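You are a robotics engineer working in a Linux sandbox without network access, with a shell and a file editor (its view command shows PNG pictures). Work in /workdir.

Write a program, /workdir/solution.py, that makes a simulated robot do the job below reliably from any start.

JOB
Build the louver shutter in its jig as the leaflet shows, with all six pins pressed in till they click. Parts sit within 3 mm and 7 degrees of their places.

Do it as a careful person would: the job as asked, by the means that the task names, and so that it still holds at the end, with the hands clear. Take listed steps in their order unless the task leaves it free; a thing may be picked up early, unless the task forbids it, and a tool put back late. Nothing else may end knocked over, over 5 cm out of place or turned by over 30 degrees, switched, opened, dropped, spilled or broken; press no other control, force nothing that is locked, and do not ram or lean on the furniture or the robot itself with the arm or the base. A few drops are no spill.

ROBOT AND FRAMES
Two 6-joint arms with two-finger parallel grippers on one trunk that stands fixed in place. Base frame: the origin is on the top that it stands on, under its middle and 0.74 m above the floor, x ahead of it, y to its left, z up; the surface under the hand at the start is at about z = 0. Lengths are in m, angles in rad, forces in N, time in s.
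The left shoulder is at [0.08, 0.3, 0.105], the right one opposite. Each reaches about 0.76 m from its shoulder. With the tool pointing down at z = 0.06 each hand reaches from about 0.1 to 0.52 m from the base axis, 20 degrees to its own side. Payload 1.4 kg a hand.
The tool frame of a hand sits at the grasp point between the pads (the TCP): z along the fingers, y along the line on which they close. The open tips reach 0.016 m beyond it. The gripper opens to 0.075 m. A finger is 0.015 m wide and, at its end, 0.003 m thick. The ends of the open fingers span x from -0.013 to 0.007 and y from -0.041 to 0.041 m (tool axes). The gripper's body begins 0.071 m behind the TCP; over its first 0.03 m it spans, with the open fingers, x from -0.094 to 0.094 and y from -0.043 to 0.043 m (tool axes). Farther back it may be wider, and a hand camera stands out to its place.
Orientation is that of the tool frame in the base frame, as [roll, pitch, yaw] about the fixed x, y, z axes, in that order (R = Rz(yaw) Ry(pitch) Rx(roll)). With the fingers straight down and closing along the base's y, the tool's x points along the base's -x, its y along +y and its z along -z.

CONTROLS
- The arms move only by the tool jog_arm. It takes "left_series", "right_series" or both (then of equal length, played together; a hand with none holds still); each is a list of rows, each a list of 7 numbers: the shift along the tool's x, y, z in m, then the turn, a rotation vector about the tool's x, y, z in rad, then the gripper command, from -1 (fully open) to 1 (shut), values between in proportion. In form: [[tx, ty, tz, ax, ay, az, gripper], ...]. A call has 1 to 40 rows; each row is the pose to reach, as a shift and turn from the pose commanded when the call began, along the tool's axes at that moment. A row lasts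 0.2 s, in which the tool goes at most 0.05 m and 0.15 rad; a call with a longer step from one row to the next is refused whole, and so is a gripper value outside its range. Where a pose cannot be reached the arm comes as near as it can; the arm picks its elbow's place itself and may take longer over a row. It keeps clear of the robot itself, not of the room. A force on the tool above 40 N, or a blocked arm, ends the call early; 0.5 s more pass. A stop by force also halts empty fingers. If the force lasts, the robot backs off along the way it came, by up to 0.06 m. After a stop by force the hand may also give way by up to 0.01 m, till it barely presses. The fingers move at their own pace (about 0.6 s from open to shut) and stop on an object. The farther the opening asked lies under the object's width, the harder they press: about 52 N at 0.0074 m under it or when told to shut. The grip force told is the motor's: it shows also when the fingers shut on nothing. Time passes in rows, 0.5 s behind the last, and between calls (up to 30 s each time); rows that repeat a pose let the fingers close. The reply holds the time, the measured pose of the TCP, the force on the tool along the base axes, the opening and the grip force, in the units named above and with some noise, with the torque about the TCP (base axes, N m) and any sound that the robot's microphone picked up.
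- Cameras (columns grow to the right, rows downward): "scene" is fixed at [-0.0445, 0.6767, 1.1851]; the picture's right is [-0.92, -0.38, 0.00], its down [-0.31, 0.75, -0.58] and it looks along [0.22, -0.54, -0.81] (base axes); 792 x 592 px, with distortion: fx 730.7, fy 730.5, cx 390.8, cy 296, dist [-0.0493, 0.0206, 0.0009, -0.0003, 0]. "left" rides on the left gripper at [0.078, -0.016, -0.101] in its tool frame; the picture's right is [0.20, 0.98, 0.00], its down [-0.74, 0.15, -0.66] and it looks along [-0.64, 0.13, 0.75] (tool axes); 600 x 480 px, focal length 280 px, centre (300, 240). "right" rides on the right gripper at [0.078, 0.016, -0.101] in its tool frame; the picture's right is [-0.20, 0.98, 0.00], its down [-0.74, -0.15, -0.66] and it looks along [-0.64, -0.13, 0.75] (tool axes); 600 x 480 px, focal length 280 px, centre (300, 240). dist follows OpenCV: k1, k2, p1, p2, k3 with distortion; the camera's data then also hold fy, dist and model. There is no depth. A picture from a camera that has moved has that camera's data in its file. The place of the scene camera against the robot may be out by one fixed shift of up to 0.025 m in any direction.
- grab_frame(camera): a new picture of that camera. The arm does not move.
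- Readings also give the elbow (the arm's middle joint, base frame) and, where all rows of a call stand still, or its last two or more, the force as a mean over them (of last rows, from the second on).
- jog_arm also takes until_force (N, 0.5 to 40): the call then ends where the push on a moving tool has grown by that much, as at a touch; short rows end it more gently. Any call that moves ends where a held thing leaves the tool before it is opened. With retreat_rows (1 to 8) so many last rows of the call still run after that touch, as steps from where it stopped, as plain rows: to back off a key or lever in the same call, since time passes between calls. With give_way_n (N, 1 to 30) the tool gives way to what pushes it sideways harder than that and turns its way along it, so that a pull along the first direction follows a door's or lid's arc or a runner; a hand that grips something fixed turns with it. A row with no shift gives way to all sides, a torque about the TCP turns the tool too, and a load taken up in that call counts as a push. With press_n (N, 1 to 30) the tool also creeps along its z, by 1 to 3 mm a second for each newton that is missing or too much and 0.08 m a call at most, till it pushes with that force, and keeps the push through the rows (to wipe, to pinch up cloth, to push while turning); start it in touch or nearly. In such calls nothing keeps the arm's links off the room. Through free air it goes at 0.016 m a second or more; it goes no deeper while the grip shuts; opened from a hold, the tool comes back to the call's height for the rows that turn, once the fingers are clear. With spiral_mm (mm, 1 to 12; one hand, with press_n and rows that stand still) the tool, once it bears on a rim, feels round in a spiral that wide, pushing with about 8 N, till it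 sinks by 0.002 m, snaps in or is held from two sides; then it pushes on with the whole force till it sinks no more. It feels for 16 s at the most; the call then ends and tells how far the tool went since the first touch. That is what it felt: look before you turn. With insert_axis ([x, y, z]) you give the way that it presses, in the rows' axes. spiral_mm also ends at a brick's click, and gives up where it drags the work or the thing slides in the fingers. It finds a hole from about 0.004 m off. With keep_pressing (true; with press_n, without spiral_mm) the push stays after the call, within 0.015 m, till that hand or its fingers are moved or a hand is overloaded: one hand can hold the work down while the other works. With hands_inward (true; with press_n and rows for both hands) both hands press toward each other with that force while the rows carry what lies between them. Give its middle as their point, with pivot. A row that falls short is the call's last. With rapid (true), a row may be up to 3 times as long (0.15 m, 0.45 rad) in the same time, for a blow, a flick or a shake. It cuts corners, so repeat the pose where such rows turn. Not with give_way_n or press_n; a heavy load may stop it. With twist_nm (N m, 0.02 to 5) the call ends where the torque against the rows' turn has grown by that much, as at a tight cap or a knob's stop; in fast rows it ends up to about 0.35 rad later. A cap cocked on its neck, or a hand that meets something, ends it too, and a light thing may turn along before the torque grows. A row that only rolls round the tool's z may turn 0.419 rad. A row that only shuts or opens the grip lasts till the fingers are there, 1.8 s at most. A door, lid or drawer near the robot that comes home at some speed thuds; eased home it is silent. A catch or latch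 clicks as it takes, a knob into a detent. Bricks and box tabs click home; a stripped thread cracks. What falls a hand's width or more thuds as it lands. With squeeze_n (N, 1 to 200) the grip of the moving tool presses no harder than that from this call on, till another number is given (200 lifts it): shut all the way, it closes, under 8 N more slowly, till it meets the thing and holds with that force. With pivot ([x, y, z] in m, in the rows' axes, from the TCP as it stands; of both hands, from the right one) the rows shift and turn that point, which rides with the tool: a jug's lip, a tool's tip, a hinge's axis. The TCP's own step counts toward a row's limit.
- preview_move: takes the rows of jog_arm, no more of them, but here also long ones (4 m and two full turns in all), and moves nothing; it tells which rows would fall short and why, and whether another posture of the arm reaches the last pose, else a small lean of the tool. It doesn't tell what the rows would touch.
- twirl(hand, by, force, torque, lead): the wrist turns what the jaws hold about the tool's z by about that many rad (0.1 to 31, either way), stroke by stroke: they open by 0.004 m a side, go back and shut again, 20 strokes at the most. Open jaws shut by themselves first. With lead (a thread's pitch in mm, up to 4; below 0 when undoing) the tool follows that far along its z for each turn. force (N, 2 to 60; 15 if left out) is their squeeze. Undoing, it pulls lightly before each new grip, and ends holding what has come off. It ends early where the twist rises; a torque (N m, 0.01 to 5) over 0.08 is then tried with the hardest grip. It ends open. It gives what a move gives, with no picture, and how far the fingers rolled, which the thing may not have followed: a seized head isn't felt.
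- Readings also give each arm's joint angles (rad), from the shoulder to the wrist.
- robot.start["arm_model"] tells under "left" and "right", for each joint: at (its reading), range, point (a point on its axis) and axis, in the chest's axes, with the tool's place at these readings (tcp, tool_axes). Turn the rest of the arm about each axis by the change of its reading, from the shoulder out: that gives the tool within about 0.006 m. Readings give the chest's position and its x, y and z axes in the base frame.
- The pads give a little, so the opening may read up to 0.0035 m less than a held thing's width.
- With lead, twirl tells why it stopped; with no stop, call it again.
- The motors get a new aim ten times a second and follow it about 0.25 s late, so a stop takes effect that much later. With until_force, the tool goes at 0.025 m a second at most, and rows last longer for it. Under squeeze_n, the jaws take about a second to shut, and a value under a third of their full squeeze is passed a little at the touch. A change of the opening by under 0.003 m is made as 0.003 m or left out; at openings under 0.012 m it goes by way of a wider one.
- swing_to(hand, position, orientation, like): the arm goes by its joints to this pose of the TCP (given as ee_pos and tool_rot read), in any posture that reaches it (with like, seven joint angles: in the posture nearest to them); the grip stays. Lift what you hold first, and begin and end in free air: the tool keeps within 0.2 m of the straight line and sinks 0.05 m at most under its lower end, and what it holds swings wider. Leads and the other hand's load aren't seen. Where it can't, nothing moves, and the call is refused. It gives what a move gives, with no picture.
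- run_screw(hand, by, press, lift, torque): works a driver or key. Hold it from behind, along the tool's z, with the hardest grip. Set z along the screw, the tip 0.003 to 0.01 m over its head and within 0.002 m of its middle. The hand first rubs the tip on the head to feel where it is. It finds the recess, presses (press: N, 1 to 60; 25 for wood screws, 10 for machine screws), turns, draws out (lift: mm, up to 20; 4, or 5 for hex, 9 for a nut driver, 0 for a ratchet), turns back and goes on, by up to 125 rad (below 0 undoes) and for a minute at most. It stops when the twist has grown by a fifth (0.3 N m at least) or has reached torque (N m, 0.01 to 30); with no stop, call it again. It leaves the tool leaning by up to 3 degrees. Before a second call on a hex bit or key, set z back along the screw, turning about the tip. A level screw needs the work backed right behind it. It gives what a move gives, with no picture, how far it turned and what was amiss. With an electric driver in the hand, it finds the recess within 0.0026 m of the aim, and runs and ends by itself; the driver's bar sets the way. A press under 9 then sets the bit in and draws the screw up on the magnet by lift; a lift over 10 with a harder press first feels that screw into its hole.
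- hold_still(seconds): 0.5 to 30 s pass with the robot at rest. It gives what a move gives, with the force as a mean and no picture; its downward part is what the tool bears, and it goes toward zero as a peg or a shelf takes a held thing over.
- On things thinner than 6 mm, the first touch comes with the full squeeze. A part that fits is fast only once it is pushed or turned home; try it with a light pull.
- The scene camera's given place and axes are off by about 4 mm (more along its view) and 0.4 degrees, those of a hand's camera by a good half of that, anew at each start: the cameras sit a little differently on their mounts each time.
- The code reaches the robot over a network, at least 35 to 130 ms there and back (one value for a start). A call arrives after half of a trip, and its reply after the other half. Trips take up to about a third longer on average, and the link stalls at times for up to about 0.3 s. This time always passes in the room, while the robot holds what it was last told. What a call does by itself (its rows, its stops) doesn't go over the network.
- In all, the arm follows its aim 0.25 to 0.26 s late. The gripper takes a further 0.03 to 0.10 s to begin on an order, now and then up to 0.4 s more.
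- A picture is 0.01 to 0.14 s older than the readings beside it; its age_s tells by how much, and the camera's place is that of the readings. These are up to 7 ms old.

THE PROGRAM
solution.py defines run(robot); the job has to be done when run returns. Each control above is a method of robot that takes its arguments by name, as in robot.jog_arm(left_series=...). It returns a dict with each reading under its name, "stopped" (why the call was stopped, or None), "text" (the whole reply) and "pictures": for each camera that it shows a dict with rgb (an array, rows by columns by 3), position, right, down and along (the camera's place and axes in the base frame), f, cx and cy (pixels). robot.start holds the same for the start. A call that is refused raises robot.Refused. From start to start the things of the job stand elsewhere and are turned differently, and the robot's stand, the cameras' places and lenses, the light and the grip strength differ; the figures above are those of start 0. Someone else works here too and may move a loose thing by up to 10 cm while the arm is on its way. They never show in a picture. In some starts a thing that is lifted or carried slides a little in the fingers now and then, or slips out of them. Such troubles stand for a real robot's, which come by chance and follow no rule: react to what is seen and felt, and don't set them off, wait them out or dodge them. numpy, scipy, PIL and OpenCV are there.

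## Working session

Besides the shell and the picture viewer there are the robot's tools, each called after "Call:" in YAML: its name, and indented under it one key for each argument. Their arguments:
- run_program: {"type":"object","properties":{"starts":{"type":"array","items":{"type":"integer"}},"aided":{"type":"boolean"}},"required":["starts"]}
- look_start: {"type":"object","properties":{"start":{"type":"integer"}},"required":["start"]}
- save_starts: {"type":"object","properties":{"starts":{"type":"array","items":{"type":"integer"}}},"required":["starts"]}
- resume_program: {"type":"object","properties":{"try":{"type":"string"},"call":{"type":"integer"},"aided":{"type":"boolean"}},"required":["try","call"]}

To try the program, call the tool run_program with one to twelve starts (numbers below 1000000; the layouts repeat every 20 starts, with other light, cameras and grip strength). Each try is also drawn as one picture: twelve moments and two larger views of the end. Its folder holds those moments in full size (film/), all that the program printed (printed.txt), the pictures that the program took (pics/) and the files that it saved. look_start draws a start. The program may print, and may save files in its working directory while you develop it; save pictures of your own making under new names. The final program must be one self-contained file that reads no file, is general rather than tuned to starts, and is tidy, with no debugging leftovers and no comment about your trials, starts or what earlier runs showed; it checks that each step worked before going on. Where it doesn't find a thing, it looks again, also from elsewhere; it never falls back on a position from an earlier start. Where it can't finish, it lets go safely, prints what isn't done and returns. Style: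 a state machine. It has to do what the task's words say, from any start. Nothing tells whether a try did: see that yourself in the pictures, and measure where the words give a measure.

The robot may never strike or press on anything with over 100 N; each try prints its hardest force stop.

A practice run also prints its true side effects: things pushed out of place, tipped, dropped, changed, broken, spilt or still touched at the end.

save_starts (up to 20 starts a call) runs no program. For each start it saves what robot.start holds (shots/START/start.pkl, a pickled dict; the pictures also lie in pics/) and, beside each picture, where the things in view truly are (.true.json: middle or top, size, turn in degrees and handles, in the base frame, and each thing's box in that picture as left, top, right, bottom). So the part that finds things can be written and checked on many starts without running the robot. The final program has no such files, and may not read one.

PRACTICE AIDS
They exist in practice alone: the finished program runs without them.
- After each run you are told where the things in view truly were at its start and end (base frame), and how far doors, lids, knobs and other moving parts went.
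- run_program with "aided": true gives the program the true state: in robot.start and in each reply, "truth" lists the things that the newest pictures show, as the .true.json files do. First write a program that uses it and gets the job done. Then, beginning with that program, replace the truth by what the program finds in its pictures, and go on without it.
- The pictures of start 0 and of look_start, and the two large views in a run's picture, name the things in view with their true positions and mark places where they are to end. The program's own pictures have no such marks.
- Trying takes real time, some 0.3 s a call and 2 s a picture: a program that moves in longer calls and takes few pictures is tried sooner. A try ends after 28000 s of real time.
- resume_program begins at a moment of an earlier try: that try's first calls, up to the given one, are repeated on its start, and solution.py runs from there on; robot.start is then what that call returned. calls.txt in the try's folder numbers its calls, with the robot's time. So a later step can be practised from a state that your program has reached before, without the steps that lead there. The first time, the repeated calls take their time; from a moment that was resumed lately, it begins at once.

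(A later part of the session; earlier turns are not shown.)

Call:
run_program:
  starts: [0,1,5,6,7,9,11,12,14,8,2,15]

```text
start 0: the program ran to its end; ended at 870 s after 364 calls; force stops 0; side effects: none; picture: runs/022_start0/film.png
truly, at the start (base frame, m): louver slat middle [0.284, 0.195, 0.028], turned -90.0 degrees; louver slat middle [0.284, 0.235, 0.028], turned -90.0 degrees; louver slat middle [0.284, 0.275, 0.028], turned -90.0 degrees; louver slat middle [0.284, 0.315, 0.028], turned -90.0 degrees; louver slat middle [0.284, 0.355, 0.028], turned -90.0 degrees; louver slat middle [0.284, -0.305, 0.028], turned -90.0 degrees; louver slat middle [0.284, -0.345, 0.028], turned -90.0 degrees; louver slat middle [0.284, -0.385, 0.028], turned -90.0 degrees; louver slat middle [0.284, -0.425, 0.028], turned -90.0 degrees; louver slat middle [0.284, -0.465, 0.028], turned -90.0 degrees; middle rail middle [0.446, 0.265, 0.035], turned 0.0 degrees; cover strip middle [0.431, -0.055, 0.028], turned -90.0 degrees; cover strip middle [0.495, -0.055, 0.028], turned -90.0 degrees; strip pin middle [0.298, -0.28, 0.02], turned -4.0 degrees; strip pin middle [0.368, -0.274, 0.02], turned 157.0 degrees; strip pin middle [0.228, -0.536, 0.007], turned -112.0 degrees
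truly, at the end (base frame, m): louver slat middle [0.284, 0.235, 0.028], turned -90.0 degrees; louver slat middle [0.284, 0.275, 0.028], turned -90.0 degrees; louver slat middle [0.284, 0.315, 0.028], turned -90.0 degrees; louver slat middle [0.284, 0.355, 0.028], turned -90.0 degrees; louver slat middle [0.284, -0.305, 0.028], turned -90.0 degrees; louver slat middle [0.284, -0.345, 0.028], turned -90.0 degrees; louver slat middle [0.284, -0.385, 0.028], turned -90.0 degrees; louver slat middle [0.284, -0.425, 0.028], turned -90.0 degrees; louver slat middle [0.284, -0.465, 0.028], turned -90.0 degrees; middle rail middle [0.446, 0.265, 0.035], turned 0.0 degrees; cover strip middle [0.2, -0.054, 0.045], turned -90.0 degrees; cover strip middle [0.368, -0.055, 0.045], turned -90.0 degrees; strip pin middle [0.368, -0.055, 0.046], turned 30.0 degrees; strip pin middle [0.2, -0.055, 0.046], turned -85.0 degrees; strip pin middle [0.2, -0.225, 0.046], turned 102.0 degrees; strip pin middle [0.368, 0.115, 0.046], turned -131.0 degrees
trouble: a strip is not where it was
trouble: a pin is not where it was
trouble: the left camera does not show the pin in the other hand
the shutter is built

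start 1: the program ran to its end; ended at 1090 s after 496 calls; force stops 0; side effects: none; picture: runs/022_start1/film.png
truly, at the start (base frame, m): louver slat middle [0.284, 0.295, 0.028], turned -90.0 degrees; louver slat middle [0.284, 0.335, 0.028], turned -90.0 degrees; louver slat middle [0.284, 0.375, 0.028], turned -90.0 degrees; louver slat middle [0.284, 0.415, 0.028], turned -90.0 degrees; louver slat middle [0.284, 0.455, 0.028], turned -90.0 degrees; louver slat middle [0.284, -0.205, 0.028], turned -90.0 degrees; louver slat middle [0.284, -0.245, 0.028], turned -90.0 degrees; louver slat middle [0.284, -0.285, 0.028], turned -90.0 degrees; louver slat middle [0.284, -0.325, 0.028], turned -90.0 degrees; louver slat middle [0.284, -0.365, 0.028], turned -90.0 degrees; middle rail middle [0.446, 0.365, 0.035], turned 0.0 degrees; cover strip middle [0.431, 0.045, 0.028], turned -90.0 degrees; cover strip middle [0.495, 0.045, 0.028], turned -90.0 degrees; strip pin middle [0.319, -0.436, 0.007], turned -118.0 degrees; strip pin middle [0.497, -0.185, 0.02], turned 172.0 degrees; strip pin middle [0.516, -0.378, 0.02], turned -124.0 degrees
truly, at the end (base frame, m): louver slat middle [0.284, 0.295, 0.028], turned -90.0 degrees; louver slat middle [0.284, 0.335, 0.028], turned -90.0 degrees; louver slat middle [0.284, 0.375, 0.028], turned -90.0 degrees; louver slat middle [0.284, 0.415, 0.028], turned -90.0 degrees; louver slat middle [0.284, 0.455, 0.028], turned -90.0 degrees; louver slat middle [0.284, -0.205, 0.028], turned -90.0 degrees; louver slat middle [0.284, -0.245, 0.028], turned -90.0 degrees; louver slat middle [0.284, -0.285, 0.028], turned -90.0 degrees; louver slat middle [0.284, -0.325, 0.028], turned -90.0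 degrees; louver slat middle [0.284, -0.365, 0.028], turned -90.0 degrees; middle rail middle [0.446, 0.365, 0.035], turned 0.0 degrees; cover strip middle [0.199, 0.046, 0.045], turned -90.0 degrees; cover strip middle [0.368, 0.044, 0.045], turned -90.0 degrees; strip pin middle [0.368, 0.215, 0.046], turned -40.0 degrees; strip pin middle [0.2, -0.125, 0.046], turned -55.0 degrees; strip pin middle [0.2, 0.045, 0.047], turned 45.0 degrees
trouble: a strip is not where it was
trouble: the strip 1 is not in its seat
trouble: the part has to be taken anew
trouble: a pin is not where it was
trouble: the fingers do not have the pin as planned
trouble: a pin is not where it was
trouble: a pin is not where it was
trouble: a pin is not where it was
trouble: a pin is not where it was
trouble: a pin is not where it was
trouble: a pin is not where it was
trouble: a pin is not where it was
trouble: a pin is not where it was
trouble: a pin is not where it was
trouble: no hand gets at a pin
trouble: no hand gets at a pin
trouble: no hand gets at a pin
trouble: a pin is not where it was
trouble: the fingers do not have the pin as planned
trouble: the left camera does not show the pin in the other hand
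giving up: the left camera does not show the pin in the other hand
not done: pin 6

start 5: the program ran to its end; ended at 962 s after 424 calls; force stops 0; side effects: none; picture: runs/022_start5/film.png
truly, at the start (base frame, m): louver slat middle [0.284, 0.295, 0.028], turned -90.0 degrees; louver slat middle [0.284, 0.335, 0.028], turned -90.0 degrees; louver slat middle [0.284, 0.375, 0.028], turned -90.0 degrees; louver slat middle [0.284, 0.415, 0.028], turned -90.0 degrees; louver slat middle [0.284, 0.455, 0.028], turned -90.0 degrees; louver slat middle [0.284, -0.205, 0.028], turned -90.0 degrees; louver slat middle [0.284, -0.245, 0.028], turned -90.0 degrees; louver slat middle [0.284, -0.285, 0.028], turned -90.0 degrees; louver slat middle [0.284, -0.325, 0.028], turned -90.0 degrees; louver slat middle [0.284, -0.365, 0.028], turned -90.0 degrees; middle rail middle [0.446, 0.365, 0.035], turned 0.0 degrees; cover strip middle [0.431, 0.045, 0.028], turned -90.0 degrees; cover strip middle [0.495, 0.045, 0.028], turned -90.0 degrees; strip pin middle [0.388, -0.393, 0.02], turned 94.0 degrees; strip pin middle [0.311, -0.423, 0.007], turned -93.0 degrees; strip pin middle [0.504, -0.26, 0.019], turned -88.0 degrees
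truly, at the end (base frame, m): louver slat middle [0.284, 0.295, 0.028], turned -90.0 degrees; louver slat middle [0.284, 0.335, 0.028], turned -90.0 degrees; louver slat middle [0.284, 0.375, 0.028], turned -90.0 degrees; louver slat middle [0.284, 0.415, 0.028], turned -90.0 degrees; louver slat middle [0.284, 0.455, 0.028], turned -90.0 degrees; louver slat middle [0.284, -0.205, 0.028], turned -90.0 degrees; louver slat middle [0.284, -0.245, 0.028], turned -90.0 degrees; louver slat middle [0.284, -0.285, 0.028], turned -90.0 degrees; louver slat middle [0.284, -0.325, 0.028], turned -90.0 degrees; louver slat middle [0.284, -0.365, 0.028], turned -90.0 degrees; middle rail middle [0.446, 0.365, 0.035], turned 0.0 degrees; cover strip middle [0.2, 0.043, 0.045], turned -90.0 degrees; cover strip middle [0.368, 0.044, 0.045], turned -90.0 degrees; strip pin middle [0.2, 0.044, 0.046], turned -51.0 degrees; strip pin middle [0.368, 0.214, 0.047], turned -85.0 degrees; strip pin middle [0.504, -0.26, 0.019], turned -88.0 degrees
trouble: a pin is not where it was
trouble: the fingers do not have the pin as planned
trouble: a pin is not where it was
trouble: the fingers do not have the pin as planned
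trouble: a pin is not where it was
trouble: a pin is not where it was
trouble: a pin is not where it was
trouble: a pin is not where it was
trouble: no hand gets at a pin
trouble: a pin is not where it was
trouble: a pin is not where it was
trouble: a pin is not where it was
trouble: no hand gets at a pin
giving up: no hand gets at a pin
not done: pin 6

start 6: the program ran to its end; ended at 903 s after 375 calls; force stops 0; side effects: none; picture: runs/022_start6/film.png
truly, at the start (base frame, m): louver slat middle [0.284, 0.345, 0.028], turned -90.0 degrees; louver slat middle [0.284, 0.385, 0.028], turned -90.0 degrees; louver slat middle [0.284, 0.425, 0.028], turned -90.0 degrees; louver slat middle [0.284, 0.465, 0.028], turned -90.0 degrees; louver slat middle [0.284, 0.505, 0.028], turned -90.0 degrees; louver slat middle [0.284, -0.155, 0.028], turned -90.0 degrees; louver slat middle [0.284, -0.195, 0.028], turned -90.0 degrees; louver slat middle [0.284, -0.235, 0.028], turned -90.0 degrees; louver slat middle [0.284, -0.275, 0.028], turned -90.0 degrees; louver slat middle [0.284, -0.315, 0.028], turned -90.0 degrees; middle rail middle [0.446, 0.415, 0.035], turned 0.0 degrees; cover strip middle [0.431, 0.095, 0.028], turned -90.0 degrees; cover strip middle [0.495, 0.095, 0.028], turned -90.0 degrees; strip pin middle [0.421, -0.395, 0.007], turned 153.0 degrees; strip pin middle [0.511, -0.316, 0.019], turned 173.0 degrees; strip pin middle [0.358, -0.349, 0.019], turned 154.0 degrees
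truly, at the end (base frame, m): louver slat middle [0.284, 0.345, 0.028], turned -90.0 degrees; louver slat middle [0.284, 0.385, 0.028], turned -90.0 degrees; louver slat middle [0.284, 0.425, 0.028], turned -90.0 degrees; louver slat middle [0.284, 0.465, 0.028], turned -90.0 degrees; louver slat middle [0.284, 0.505, 0.028], turned -90.0 degrees; louver slat middle [0.284, -0.155, 0.028], turned -90.0 degrees; louver slat middle [0.284, -0.195, 0.028], turned -90.0 degrees; louver slat middle [0.284, -0.235, 0.028], turned -90.0 degrees; louver slat middle [0.284, -0.275, 0.028], turned -90.0 degrees; louver slat middle [0.284, -0.315, 0.028], turned -90.0 degrees; middle rail middle [0.446, 0.415, 0.035], turned 0.0 degrees; cover strip middle [0.2, 0.094, 0.045], turned -90.0 degrees; cover strip middle [0.368, 0.094, 0.045], turned -90.0 degrees; strip pin middle [0.2, 0.265, 0.046], turned -151.0 degrees; strip pin middle [0.368, 0.265, 0.046], turned -61.0 degrees; strip pin middle [0.199, -0.075, 0.047], turned -109.0 degrees
trouble: a pin is not where it was
trouble: a pin is not where it was
trouble: a pin is not where it was
trouble: the fingers do not have the pin as planned
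trouble: a pin is not where it was
trouble: the fingers do not have the pin as planned
trouble: a pin is not where it was
trouble: a pin is not where it was
trouble: the fingers do not have the pin as planned
trouble: a pin is not where it was
trouble: a pin is not where it was
trouble: no hand gets at a pin
trouble: a pin is not where it was
giving up: a pin is not where it was
not done: pin 5, pin 6

start 7: the program ran to its end; ended at 1069 s after 458 calls; force stops 0; side effects: none; picture: runs/022_start7/film.png
truly, at the start (base frame, m): louver slat middle [0.284, 0.245, 0.028], turned -90.0 degrees; louver slat middle [0.284, 0.285, 0.028], turned -90.0 degrees; louver slat middle [0.284, 0.325, 0.028], turned -90.0 degrees; louver slat middle [0.284, 0.365, 0.028], turned -90.0 degrees; louver slat middle [0.284, 0.405, 0.028], turned -90.0 degrees; louver slat middle [0.284, -0.255, 0.028], turned -90.0 degrees; louver slat middle [0.284, -0.295, 0.028], turned -90.0 degrees; louver slat middle [0.284, -0.335, 0.028], turned -90.0 degrees; louver slat middle [0.284, -0.375, 0.028], turned -90.0 degrees; louver slat middle [0.284, -0.415, 0.028], turned -90.0 degrees; middle rail middle [0.446, 0.315, 0.035], turned 0.0 degrees; cover strip middle [0.431, -0.005, 0.028], turned -90.0 degrees; cover strip middle [0.495, -0.005, 0.028], turned -90.0 degrees; strip pin middle [0.395, -0.242, 0.02], turned -91.0 degrees; strip pin middle [0.538, -0.323, 0.008], turned -118.0 degrees; strip pin middle [0.45, -0.447, 0.02], turned 16.0 degrees
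truly, at the end (base frame, m): louver slat middle [0.284, 0.245, 0.028], turned -90.0 degrees; louver slat middle [0.284, 0.285, 0.028], turned -90.0 degrees; louver slat middle [0.284, 0.325, 0.028], turned -90.0 degrees; louver slat middle [0.284, 0.365, 0.028], turned -90.0 degrees; louver slat middle [0.284, 0.405, 0.028], turned -90.0 degrees; louver slat middle [0.284, -0.255, 0.028], turned -90.0 degrees; louver slat middle [0.284, -0.295, 0.028], turned -90.0 degrees; louver slat middle [0.284, -0.335, 0.028], turned -90.0 degrees; louver slat middle [0.284, -0.375, 0.028], turned -90.0 degrees; louver slat middle [0.284, -0.415, 0.028], turned -90.0 degrees; middle rail middle [0.446, 0.315, 0.035], turned 0.0 degrees; cover strip middle [0.201, -0.005, 0.045], turned -90.0 degrees; cover strip middle [0.369, -0.006, 0.045], turned -90.0 degrees; strip pin middle [0.2, -0.175, 0.047], turned -110.0 degrees; strip pin middle [0.2, -0.005, 0.046], turned 159.0 degrees; strip pin middle [0.369, 0.165, 0.047], turned 33.0 degrees
trouble: the right camera does not show the pin in the other hand
trouble: the picture does not show both the frame and the pin in the hand
trouble: the picture does not show both the frame and the pin in the hand
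trouble: the part has to be taken anew
trouble: a pin is not where it was
trouble: a pin is not where it was
trouble: the part has to be taken anew
trouble: a pin is not where it was
trouble: a pin is not where it was
trouble: the fingers do not have the pin as planned
trouble: a pin is not where it was
trouble: a pin is not where it was
the shutter is built

start 9: the program ran to its end; ended at 1130 s after 504 calls; force stops 0; side effects: none; picture: runs/022_start9/film.png
truly, at the start (base frame, m): louver slat middle [0.284, 0.295, 0.028], turned -90.0 degrees; louver slat middle [0.284, 0.335, 0.028], turned -90.0 degrees; louver slat middle [0.284, 0.375, 0.028], turned -90.0 degrees; louver slat middle [0.284, 0.415, 0.028], turned -90.0 degrees; louver slat middle [0.284, 0.455, 0.028], turned -90.0 degrees; louver slat middle [0.284, -0.205, 0.028], turned -90.0 degrees; louver slat middle [0.284, -0.245, 0.028], turned -90.0 degrees; louver slat middle [0.284, -0.285, 0.028], turned -90.0 degrees; louver slat middle [0.284, -0.325, 0.028], turned -90.0 degrees; louver slat middle [0.284, -0.365, 0.028], turned -90.0 degrees; middle rail middle [0.446, 0.365, 0.035], turned 0.0 degrees; cover strip middle [0.431, 0.045, 0.028], turned -90.0 degrees; cover strip middle [0.495, 0.045, 0.028], turned -90.0 degrees; strip pin middle [0.386, -0.23, 0.02], turned -64.0 degrees; strip pin middle [0.475, -0.184, 0.02], turned 101.0 degrees; strip pin middle [0.442, -0.396, 0.02], turned 121.0 degrees
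truly, at the end (base frame, m): louver slat middle [0.284, 0.295, 0.028], turned -90.0 degrees; louver slat middle [0.284, 0.335, 0.028], turned -90.0 degrees; louver slat middle [0.284, 0.375, 0.028], turned -90.0 degrees; louver slat middle [0.284, 0.415, 0.028], turned -90.0 degrees; louver slat middle [0.284, 0.455, 0.028], turned -90.0 degrees; louver slat middle [0.284, -0.205, 0.028], turned -90.0 degrees; louver slat middle [0.284, -0.245, 0.028], turned -90.0 degrees; louver slat middle [0.284, -0.285, 0.028], turned -90.0 degrees; louver slat middle [0.284, -0.325, 0.028], turned -90.0 degrees; louver slat middle [0.284, -0.365, 0.028], turned -90.0 degrees; middle rail middle [0.446, 0.365, 0.035], turned 0.0 degrees; cover strip middle [0.201, 0.045, 0.045], turned -90.0 degrees; cover strip middle [0.369, 0.045, 0.045], turned -90.0 degrees; strip pin middle [0.201, -0.125, 0.046], turned 175.0 degrees; strip pin middle [0.434, -0.185, 0.025], turned 10.0 degrees; strip pin middle [0.2, 0.215, 0.046], turned 66.0 degrees
trouble: the part has to be taken anew
trouble: the fingers do not have the pin as planned
trouble: a pin is not where it was
trouble: the picture does not show both the frame and the pin in the hand
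trouble: the picture does not show both the frame and the pin in the hand
trouble: the picture does not show both the frame and the pin in the hand
trouble: the part has to be taken anew
trouble: a pin is not where it was
trouble: the part has to be taken anew
trouble: a pin is not where it was
trouble: the part has to be taken anew
trouble: a pin is not where it was
trouble: the fingers do not have the pin as planned
trouble: a pin is not where it was
trouble: a pin is not where it was
trouble: a pin is not where it was
trouble: a pin is not where it was
trouble: a pin is not where it was
giving up: no pin is to be found
not done: pin 6

start 11: the program ran to its end; ended at 493 s after 195 calls; force stops 0; side effects: none; picture: runs/022_start11/film.png
truly, at the start (base frame, m): louver slat middle [0.284, 0.295, 0.028], turned -90.0 degrees; louver slat middle [0.284, 0.335, 0.028], turned -90.0 degrees; louver slat middle [0.284, 0.375, 0.028], turned -90.0 degrees; louver slat middle [0.284, 0.415, 0.028], turned -90.0 degrees; louver slat middle [0.284, 0.455, 0.028], turned -90.0 degrees; louver slat middle [0.284, -0.205, 0.028], turned -90.0 degrees; louver slat middle [0.284, -0.245, 0.028], turned -90.0 degrees; louver slat middle [0.284, -0.285, 0.028], turned -90.0 degrees; louver slat middle [0.284, -0.325, 0.028], turned -90.0 degrees; louver slat middle [0.284, -0.365, 0.028], turned -90.0 degrees; middle rail middle [0.446, 0.365, 0.035], turned 0.0 degrees; cover strip middle [0.431, 0.045, 0.028], turned -90.0 degrees; cover strip middle [0.495, 0.045, 0.028], turned -90.0 degrees; strip pin middle [0.447, -0.189, 0.019], turned 79.0 degrees; strip pin middle [0.509, -0.212, 0.02], turned -167.0 degrees; strip pin middle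 [0.404, -0.374, 0.019], turned -161.0 degrees
truly, at the end (base frame, m): louver slat middle [0.284, 0.182, 0.027], turned -90.0 degrees; louver slat middle [0.285, 0.348, 0.028], turned 59.0 degrees; louver slat middle [0.284, 0.084, 0.027], turned -90.0 degrees; louver slat middle [0.284, 0.415, 0.028], turned -90.0 degrees; louver slat middle [0.284, 0.455, 0.028], turned -90.0 degrees; louver slat middle [0.284, -0.205, 0.028], turned -90.0 degrees; louver slat middle [0.284, -0.245, 0.028], turned -90.0 degrees; louver slat middle [0.284, -0.285, 0.028], turned -90.0 degrees; louver slat middle [0.284, -0.325, 0.028], turned -90.0 degrees; louver slat middle [0.284, -0.365, 0.028], turned -90.0 degrees; middle rail middle [0.284, 0.045, 0.028], turned -90.0 degrees; cover strip middle [0.198, 0.047, 0.045], turned 90.0 degrees; cover strip middle [0.495, 0.045, 0.028], turned -90.0 degrees; strip pin middle [0.447, -0.189, 0.019], turned 79.0 degrees; strip pin middle [0.509, -0.212, 0.02], turned -167.0 degrees; strip pin middle [0.404, -0.374, 0.019], turned -161.0 degrees
trouble: a slat is not where it was
trouble: a slat is not where it was
trouble: a strip is not where it was
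the shutter is built

start 12: the program ran to its end; ended at 678 s after 283 calls; force stops 0; side effects: none; picture: runs/022_start12/film.png
truly, at the start (base frame, m): louver slat middle [0.284, 0.195, 0.028], turned -90.0 degrees; louver slat middle [0.284, 0.235, 0.028], turned -90.0 degrees; louver slat middle [0.284, 0.275, 0.028], turned -90.0 degrees; louver slat middle [0.284, 0.315, 0.028], turned -90.0 degrees; louver slat middle [0.284, 0.355, 0.028], turned -90.0 degrees; louver slat middle [0.284, -0.305, 0.028], turned -90.0 degrees; louver slat middle [0.284, -0.345, 0.028], turned -90.0 degrees; louver slat middle [0.284, -0.385, 0.028], turned -90.0 degrees; louver slat middle [0.284, -0.425, 0.028], turned -90.0 degrees; louver slat middle [0.284, -0.465, 0.028], turned -90.0 degrees; middle rail middle [0.446, 0.265, 0.035], turned 0.0 degrees; cover strip middle [0.431, -0.055, 0.028], turned -90.0 degrees; cover strip middle [0.495, -0.055, 0.028], turned -90.0 degrees; strip pin middle [0.443, -0.287, 0.02], turned 126.0 degrees; strip pin middle [0.503, -0.301, 0.02], turned 78.0 degrees; strip pin middle [0.342, -0.502, 0.02], turned -153.0 degrees
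truly, at the end (base frame, m): louver slat middle [0.283, 0.077, 0.028], turned 90.0 degrees; louver slat middle [0.292, 0.239, 0.028], turned 53.0 degrees; louver slat middle [0.272, -0.008, 0.034], turned 8.0 degrees; louver slat middle [0.284, 0.315, 0.028], turned -90.0 degrees; louver slat middle [0.284, 0.355, 0.028], turned -90.0 degrees; louver slat middle [0.284, -0.305, 0.028], turned -90.0 degrees; louver slat middle [0.284, -0.345, 0.028], turned -90.0 degrees; louver slat middle [0.284, -0.385, 0.028], turned -90.0 degrees; louver slat middle [0.284, -0.425, 0.028], turned -90.0 degrees; louver slat middle [0.284, -0.465, 0.028], turned -90.0 degrees; middle rail middle [0.283, -0.06, 0.035], turned 90.0 degrees; cover strip middle [0.431, -0.055, 0.028], turned -90.0 degrees; cover strip middle [0.495, -0.055, 0.028], turned -90.0 degrees; strip pin middle [0.205, -0.532, 0.007], turned -39.0 degrees; strip pin middle [0.444, -0.286, 0.02], turned 41.0 degrees; strip pin middle [0.502, -0.301, 0.019], turned 160.0 degrees
trouble: a slat is not where it was
trouble: the slat does not enter its grooves
trouble: a slat is not where it was
trouble: the slat 1 is not in its seat
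trouble: a slat is not where it was
trouble: a slat is not where it was
trouble: the slat lies otherwise than planned for
trouble: the slat lies otherwise than planned for
trouble: a slat is not where it was
trouble: the slat does not enter its grooves
trouble: the slat does not enter its grooves
trouble: the slat does not enter its grooves
trouble: the slat does not enter its grooves
trouble: the slat does not enter its grooves
trouble: the part has to be taken anew
giving up: the part has to be taken anew
not done: slat 5, strip 1

start 14: the program ran to its end; ended at 500 s after 205 calls; force stops 0; side effects: none; picture: runs/022_start14/film.png
truly, at the start (base frame, m): louver slat middle [0.284, 0.295, 0.028], turned -90.0 degrees; louver slat middle [0.284, 0.335, 0.028], turned -90.0 degrees; louver slat middle [0.284, 0.375, 0.028], turned -90.0 degrees; louver slat middle [0.284, 0.415, 0.028], turned -90.0 degrees; louver slat middle [0.284, 0.455, 0.028], turned -90.0 degrees; louver slat middle [0.284, -0.205, 0.028], turned -90.0 degrees; louver slat middle [0.284, -0.245, 0.028], turned -90.0 degrees; louver slat middle [0.284, -0.285, 0.028], turned -90.0 degrees; louver slat middle [0.284, -0.325, 0.028], turned -90.0 degrees; louver slat middle [0.284, -0.365, 0.028], turned -90.0 degrees; middle rail middle [0.446, 0.365, 0.035], turned 0.0 degrees; cover strip middle [0.431, 0.045, 0.028], turned -90.0 degrees; cover strip middle [0.495, 0.045, 0.028], turned -90.0 degrees; strip pin middle [0.55, -0.389, 0.013], turned -20.0 degrees; strip pin middle [0.504, -0.22, 0.02], turned 152.0 degrees; strip pin middle [0.438, -0.374, 0.02], turned 105.0 degrees
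truly, at the end (base frame, m): louver slat middle [0.284, 0.183, 0.027], turned -90.0 degrees; louver slat middle [0.286, 0.348, 0.028], turned -89.0 degrees; louver slat middle [0.284, 0.084, 0.027], turned 90.0 degrees; louver slat middle [0.284, 0.415, 0.028], turned -90.0 degrees; louver slat middle [0.284, 0.455, 0.028], turned -90.0 degrees; louver slat middle [0.284, -0.205, 0.028], turned -90.0 degrees; louver slat middle [0.284, -0.245, 0.028], turned -90.0 degrees; louver slat middle [0.284, -0.285, 0.028], turned -90.0 degrees; louver slat middle [0.284, -0.325, 0.028], turned -90.0 degrees; louver slat middle [0.284, -0.365, 0.028], turned -90.0 degrees; middle rail middle [0.283, 0.046, 0.028], turned -90.0 degrees; cover strip middle [0.199, 0.045, 0.045], turned -90.0 degrees; cover strip middle [0.495, 0.045, 0.028], turned -90.0 degrees; strip pin middle [0.55, -0.389, 0.013], turned -20.0 degrees; strip pin middle [0.214, -0.418, 0.013], turned 88.0 degrees; strip pin middle [0.503, -0.219, 0.02], turned 115.0 degrees
trouble: a slat is not where it was
trouble: the arm was stopped on its way
trouble: the slat 1 is not in its seat
trouble: a slat is not where it was
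trouble: a strip is not where it was
the shutter is built

start 8: the program ran to its end; ended at 503 s after 246 calls; force stops 0; side effects: none; picture: runs/022_start8/film.png
truly, at the start (base frame, m): louver slat middle [0.284, 0.195, 0.028], turned -90.0 degrees; louver slat middle [0.284, 0.235, 0.028], turned -90.0 degrees; louver slat middle [0.284, 0.275, 0.028], turned -90.0 degrees; louver slat middle [0.284, 0.315, 0.028], turned -90.0 degrees; louver slat middle [0.284, 0.355, 0.028], turned -90.0 degrees; louver slat middle [0.284, -0.305, 0.028], turned -90.0 degrees; louver slat middle [0.284, -0.345, 0.028], turned -90.0 degrees; louver slat middle [0.284, -0.385, 0.028], turned -90.0 degrees; louver slat middle [0.284, -0.425, 0.028], turned -90.0 degrees; louver slat middle [0.284, -0.465, 0.028], turned -90.0 degrees; middle rail middle [0.446, 0.265, 0.035], turned 0.0 degrees; cover strip middle [0.431, -0.055, 0.028], turned -90.0 degrees; cover strip middle [0.495, -0.055, 0.028], turned -90.0 degrees; strip pin middle [0.408, -0.519, 0.007], turned -93.0 degrees; strip pin middle [0.401, -0.466, 0.02], turned -17.0 degrees; strip pin middle [0.436, -0.266, 0.02], turned 26.0 degrees
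truly, at the end (base frame, m): louver slat middle [0.284, 0.195, 0.028], turned -90.0 degrees; louver slat middle [0.284, 0.235, 0.028], turned -90.0 degrees; louver slat middle [0.284, 0.275, 0.028], turned -90.0 degrees; louver slat middle [0.284, 0.315, 0.028], turned -90.0 degrees; louver slat middle [0.284, 0.355, 0.028], turned -90.0 degrees; louver slat middle [0.295, -0.318, 0.028], turned 172.0 degrees; louver slat middle [0.283, -0.089, 0.027], turned -90.0 degrees; louver slat middle [0.284, -0.385, 0.028], turned -90.0 degrees; louver slat middle [0.284, -0.425, 0.028], turned -90.0 degrees; louver slat middle [0.284, -0.465, 0.028], turned -90.0 degrees; middle rail middle [0.283, -0.055, 0.028], turned 90.0 degrees; cover strip middle [0.431, -0.055, 0.028], turned -90.0 degrees; cover strip middle [0.495, -0.055, 0.028], turned -90.0 degrees; strip pin middle [0.408, -0.519, 0.007], turned -93.0 degrees; strip pin middle [0.401, -0.464, 0.02], turned 73.0 degrees; strip pin middle [0.435, -0.264, 0.02], turned 112.0 degrees
trouble: a slat is not where it was
trouble: the fingers do not have the slat as planned
trouble: a slat is not where it was
trouble: a slat is not where it was
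trouble: there is no place to put the slat down
trouble: the part has to be taken anew
trouble: the part has to be taken anew
trouble: there is no place to put the slat down
trouble: the part has to be taken anew
trouble: the part has to be taken anew
trouble: the part has to be taken anew
trouble: the part has to be taken anew
trouble: the part has to be taken anew
trouble: the part has to be taken anew
giving up: the part has to be taken anew
not done: slat 9, slat 10, strip 1

start 2: the program ran to its end; ended at 553 s after 272 calls; force stops 0; side effects: none; picture: runs/022_start2/film.png
truly, at the start (base frame, m): louver slat middle [0.284, 0.295, 0.028], turned -90.0 degrees; louver slat middle [0.284, 0.335, 0.028], turned -90.0 degrees; louver slat middle [0.284, 0.375, 0.028], turned -90.0 degrees; louver slat middle [0.284, 0.415, 0.028], turned -90.0 degrees; louver slat middle [0.284, 0.455, 0.028], turned -90.0 degrees; louver slat middle [0.284, -0.205, 0.028], turned -90.0 degrees; louver slat middle [0.284, -0.245, 0.028], turned -90.0 degrees; louver slat middle [0.284, -0.285, 0.028], turned -90.0 degrees; louver slat middle [0.284, -0.325, 0.028], turned -90.0 degrees; louver slat middle [0.284, -0.365, 0.028], turned -90.0 degrees; middle rail middle [0.446, 0.365, 0.035], turned 0.0 degrees; cover strip middle [0.431, 0.045, 0.028], turned -90.0 degrees; cover strip middle [0.495, 0.045, 0.028], turned -90.0 degrees; strip pin middle [0.293, -0.169, 0.019], turned 152.0 degrees; strip pin middle [0.392, -0.279, 0.019], turned 155.0 degrees; strip pin middle [0.471, -0.361, 0.019], turned -99.0 degrees
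truly, at the end (base frame, m): louver slat middle [0.284, 0.295, 0.028], turned -90.0 degrees; louver slat middle [0.284, 0.335, 0.028], turned -90.0 degrees; louver slat middle [0.284, 0.375, 0.028], turned -90.0 degrees; louver slat middle [0.284, 0.415, 0.028], turned -90.0 degrees; louver slat middle [0.284, 0.455, 0.028], turned -90.0 degrees; louver slat middle [0.284, 0.012, 0.027], turned -90.0 degrees; louver slat middle [0.441, -0.243, 0.031], turned 97.0 degrees; louver slat middle [0.285, -0.062, 0.027], turned -90.0 degrees; louver slat middle [0.284, -0.325, 0.028], turned -90.0 degrees; louver slat middle [0.284, -0.365, 0.028], turned -90.0 degrees; middle rail middle [0.283, 0.045, 0.028], turned -90.0 degrees; cover strip middle [0.431, 0.045, 0.028], turned -90.0 degrees; cover strip middle [0.495, 0.045, 0.028], turned -90.0 degrees; strip pin middle [0.293, -0.169, 0.019], turned 152.0 degrees; strip pin middle [0.392, -0.279, 0.019], turned 155.0 degrees; strip pin middle [0.471, -0.361, 0.019], turned -99.0 degrees
trouble: a slat is not where it was
trouble: a slat is not where it was
trouble: the part has to be taken anew
trouble: there is no place to put the slat down
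trouble: the part has to be taken anew
trouble: the part has to be taken anew
trouble: the part has to be taken anew
trouble: the part has to be taken anew
trouble: the part has to be taken anew
trouble: the part has to be taken anew
trouble: the part has to be taken anew
trouble: the part has to be taken anew
trouble: the part has to be taken anew
giving up: the part has to be taken anew
not done: slat 10, strip 1

start 15: the program ran to its end; ended at 515 s after 224 calls; force stops 0; side effects: none; picture: runs/022_start15/film.png
truly, at the start (base frame, m): louver slat middle [0.284, 0.295, 0.028], turned -90.0 degrees; louver slat middle [0.284, 0.335, 0.028], turned -90.0 degrees; louver slat middle [0.284, 0.375, 0.028], turned -90.0 degrees; louver slat middle [0.284, 0.415, 0.028], turned -90.0 degrees; louver slat middle [0.284, 0.455, 0.028], turned -90.0 degrees; louver slat middle [0.284, -0.205, 0.028], turned -90.0 degrees; louver slat middle [0.284, -0.245, 0.028], turned -90.0 degrees; louver slat middle [0.284, -0.285, 0.028], turned -90.0 degrees; louver slat middle [0.284, -0.325, 0.028], turned -90.0 degrees; louver slat middle [0.284, -0.365, 0.028], turned -90.0 degrees; middle rail middle [0.446, 0.365, 0.035], turned 0.0 degrees; cover strip middle [0.431, 0.045, 0.028], turned -90.0 degrees; cover strip middle [0.495, 0.045, 0.028], turned -90.0 degrees; strip pin middle [0.268, -0.171, 0.02], turned -172.0 degrees; strip pin middle [0.496, -0.197, 0.02], turned -57.0 degrees; strip pin middle [0.357, -0.425, 0.007], turned -149.0 degrees
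truly, at the end (base frame, m): louver slat middle [0.284, 0.295, 0.028], turned -90.0 degrees; louver slat middle [0.284, 0.335, 0.028], turned -90.0 degrees; louver slat middle [0.284, 0.375, 0.028], turned -90.0 degrees; louver slat middle [0.284, 0.415, 0.028], turned -90.0 degrees; louver slat middle [0.284, 0.455, 0.028], turned -90.0 degrees; louver slat middle [0.284, 0.012, 0.027], turned -90.0 degrees; louver slat middle [0.149, 0.542, 0.003], turned 64.0 degrees; louver slat middle [0.284, -0.285, 0.028], turned -90.0 degrees; louver slat middle [0.284, -0.325, 0.028], turned -90.0 degrees; louver slat middle [0.284, -0.365, 0.028], turned -90.0 degrees; middle rail middle [0.284, 0.045, 0.028], turned -90.0 degrees; cover strip middle [0.431, 0.045, 0.028], turned -90.0 degrees; cover strip middle [0.495, 0.045, 0.028], turned -90.0 degrees; strip pin middle [0.267, -0.169, 0.02], turned 100.0 degrees; strip pin middle [0.495, -0.198, 0.019], turned -146.0 degrees; strip pin middle [0.357, -0.425, 0.007], turned -149.0 degrees
trouble: a slat is not where it was
trouble: a slat is not where it was
trouble: a slat is not where it was
trouble: the slat 9 is not in its seat
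trouble: the slat does not go in
trouble: the slat does not enter its grooves
trouble: the slat does not enter its grooves
trouble: the slat does not enter its grooves
trouble: the slat does not enter its grooves
trouble: the part has to be taken anew
trouble: the slat does not enter its grooves
trouble: the slat does not enter its grooves
giving up: the slat does not enter its grooves
not done: slat 9, slat 10, strip 1
```

```bash
cd /workdir; ls runs | tail -20; wc -l src/*.py; ls runs/022_*
```

```text
020_start3
020_start4
020_start6
020_start7
021_start2
021_start5
021_start6
021_start8
022_start0
022_start1
022_start11
022_start12
022_start14
022_start15
022_start2
022_start5
022_start6
022_start7
022_start8
022_start9
  172 src/a_geometry.py
  166 src/b_model.py
  441 src/c_vision.py
  159 src/d_chain.py
  277 src/e_arm.py
  273 src/f_plan.py
  282 src/g_skills.py
  264 src/h_machine.py
 2034 total
runs/022_start0:
calls.txt
film
film.png
log.pkl
log.txt
pics
printed.txt
solution.py

runs/022_start1:
calls.txt
film
film.png
log.pkl
log.txt
pics
printed.txt
solution.py

runs/022_start11:
calls.txt
film
film.png
log.pkl
log.txt
pics
printed.txt
solution.py

runs/022_start12:
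calls.txt
film
film.png
log.pkl
log.txt
pics
printed.txt
solution.py

runs/022_start14:
calls.txt
film
film.png
log.pkl
log.txt
pics
printed.txt
solution.py

runs/022_start15:
calls.txt
film
film.png
log.pkl
log.txt
pics
printed.txt
solution.py

runs/022_start2:
calls.txt
film
film.png
log.pkl
log.txt
pics
printed.txt
solution.py

runs/022_start5:
calls.txt
film
film.png
log.pkl
log.txt
pics
printed.txt
solution.py

runs/022_start6:
calls.txt
film
film.png
log.pkl
log.txt
pics
printed.txt
solution.py

runs/022_start7:
calls.txt
film
film.png
log.pkl
log.txt
pics
printed.txt
solution.py

runs/022_start8:
calls.txt
film
film.png
log.pkl
log.txt
pics
printed.txt
solution.py

runs/022_start9:
calls.txt
film
film.png
log.pkl
log.txt
pics
printed.txt
solution.py
```

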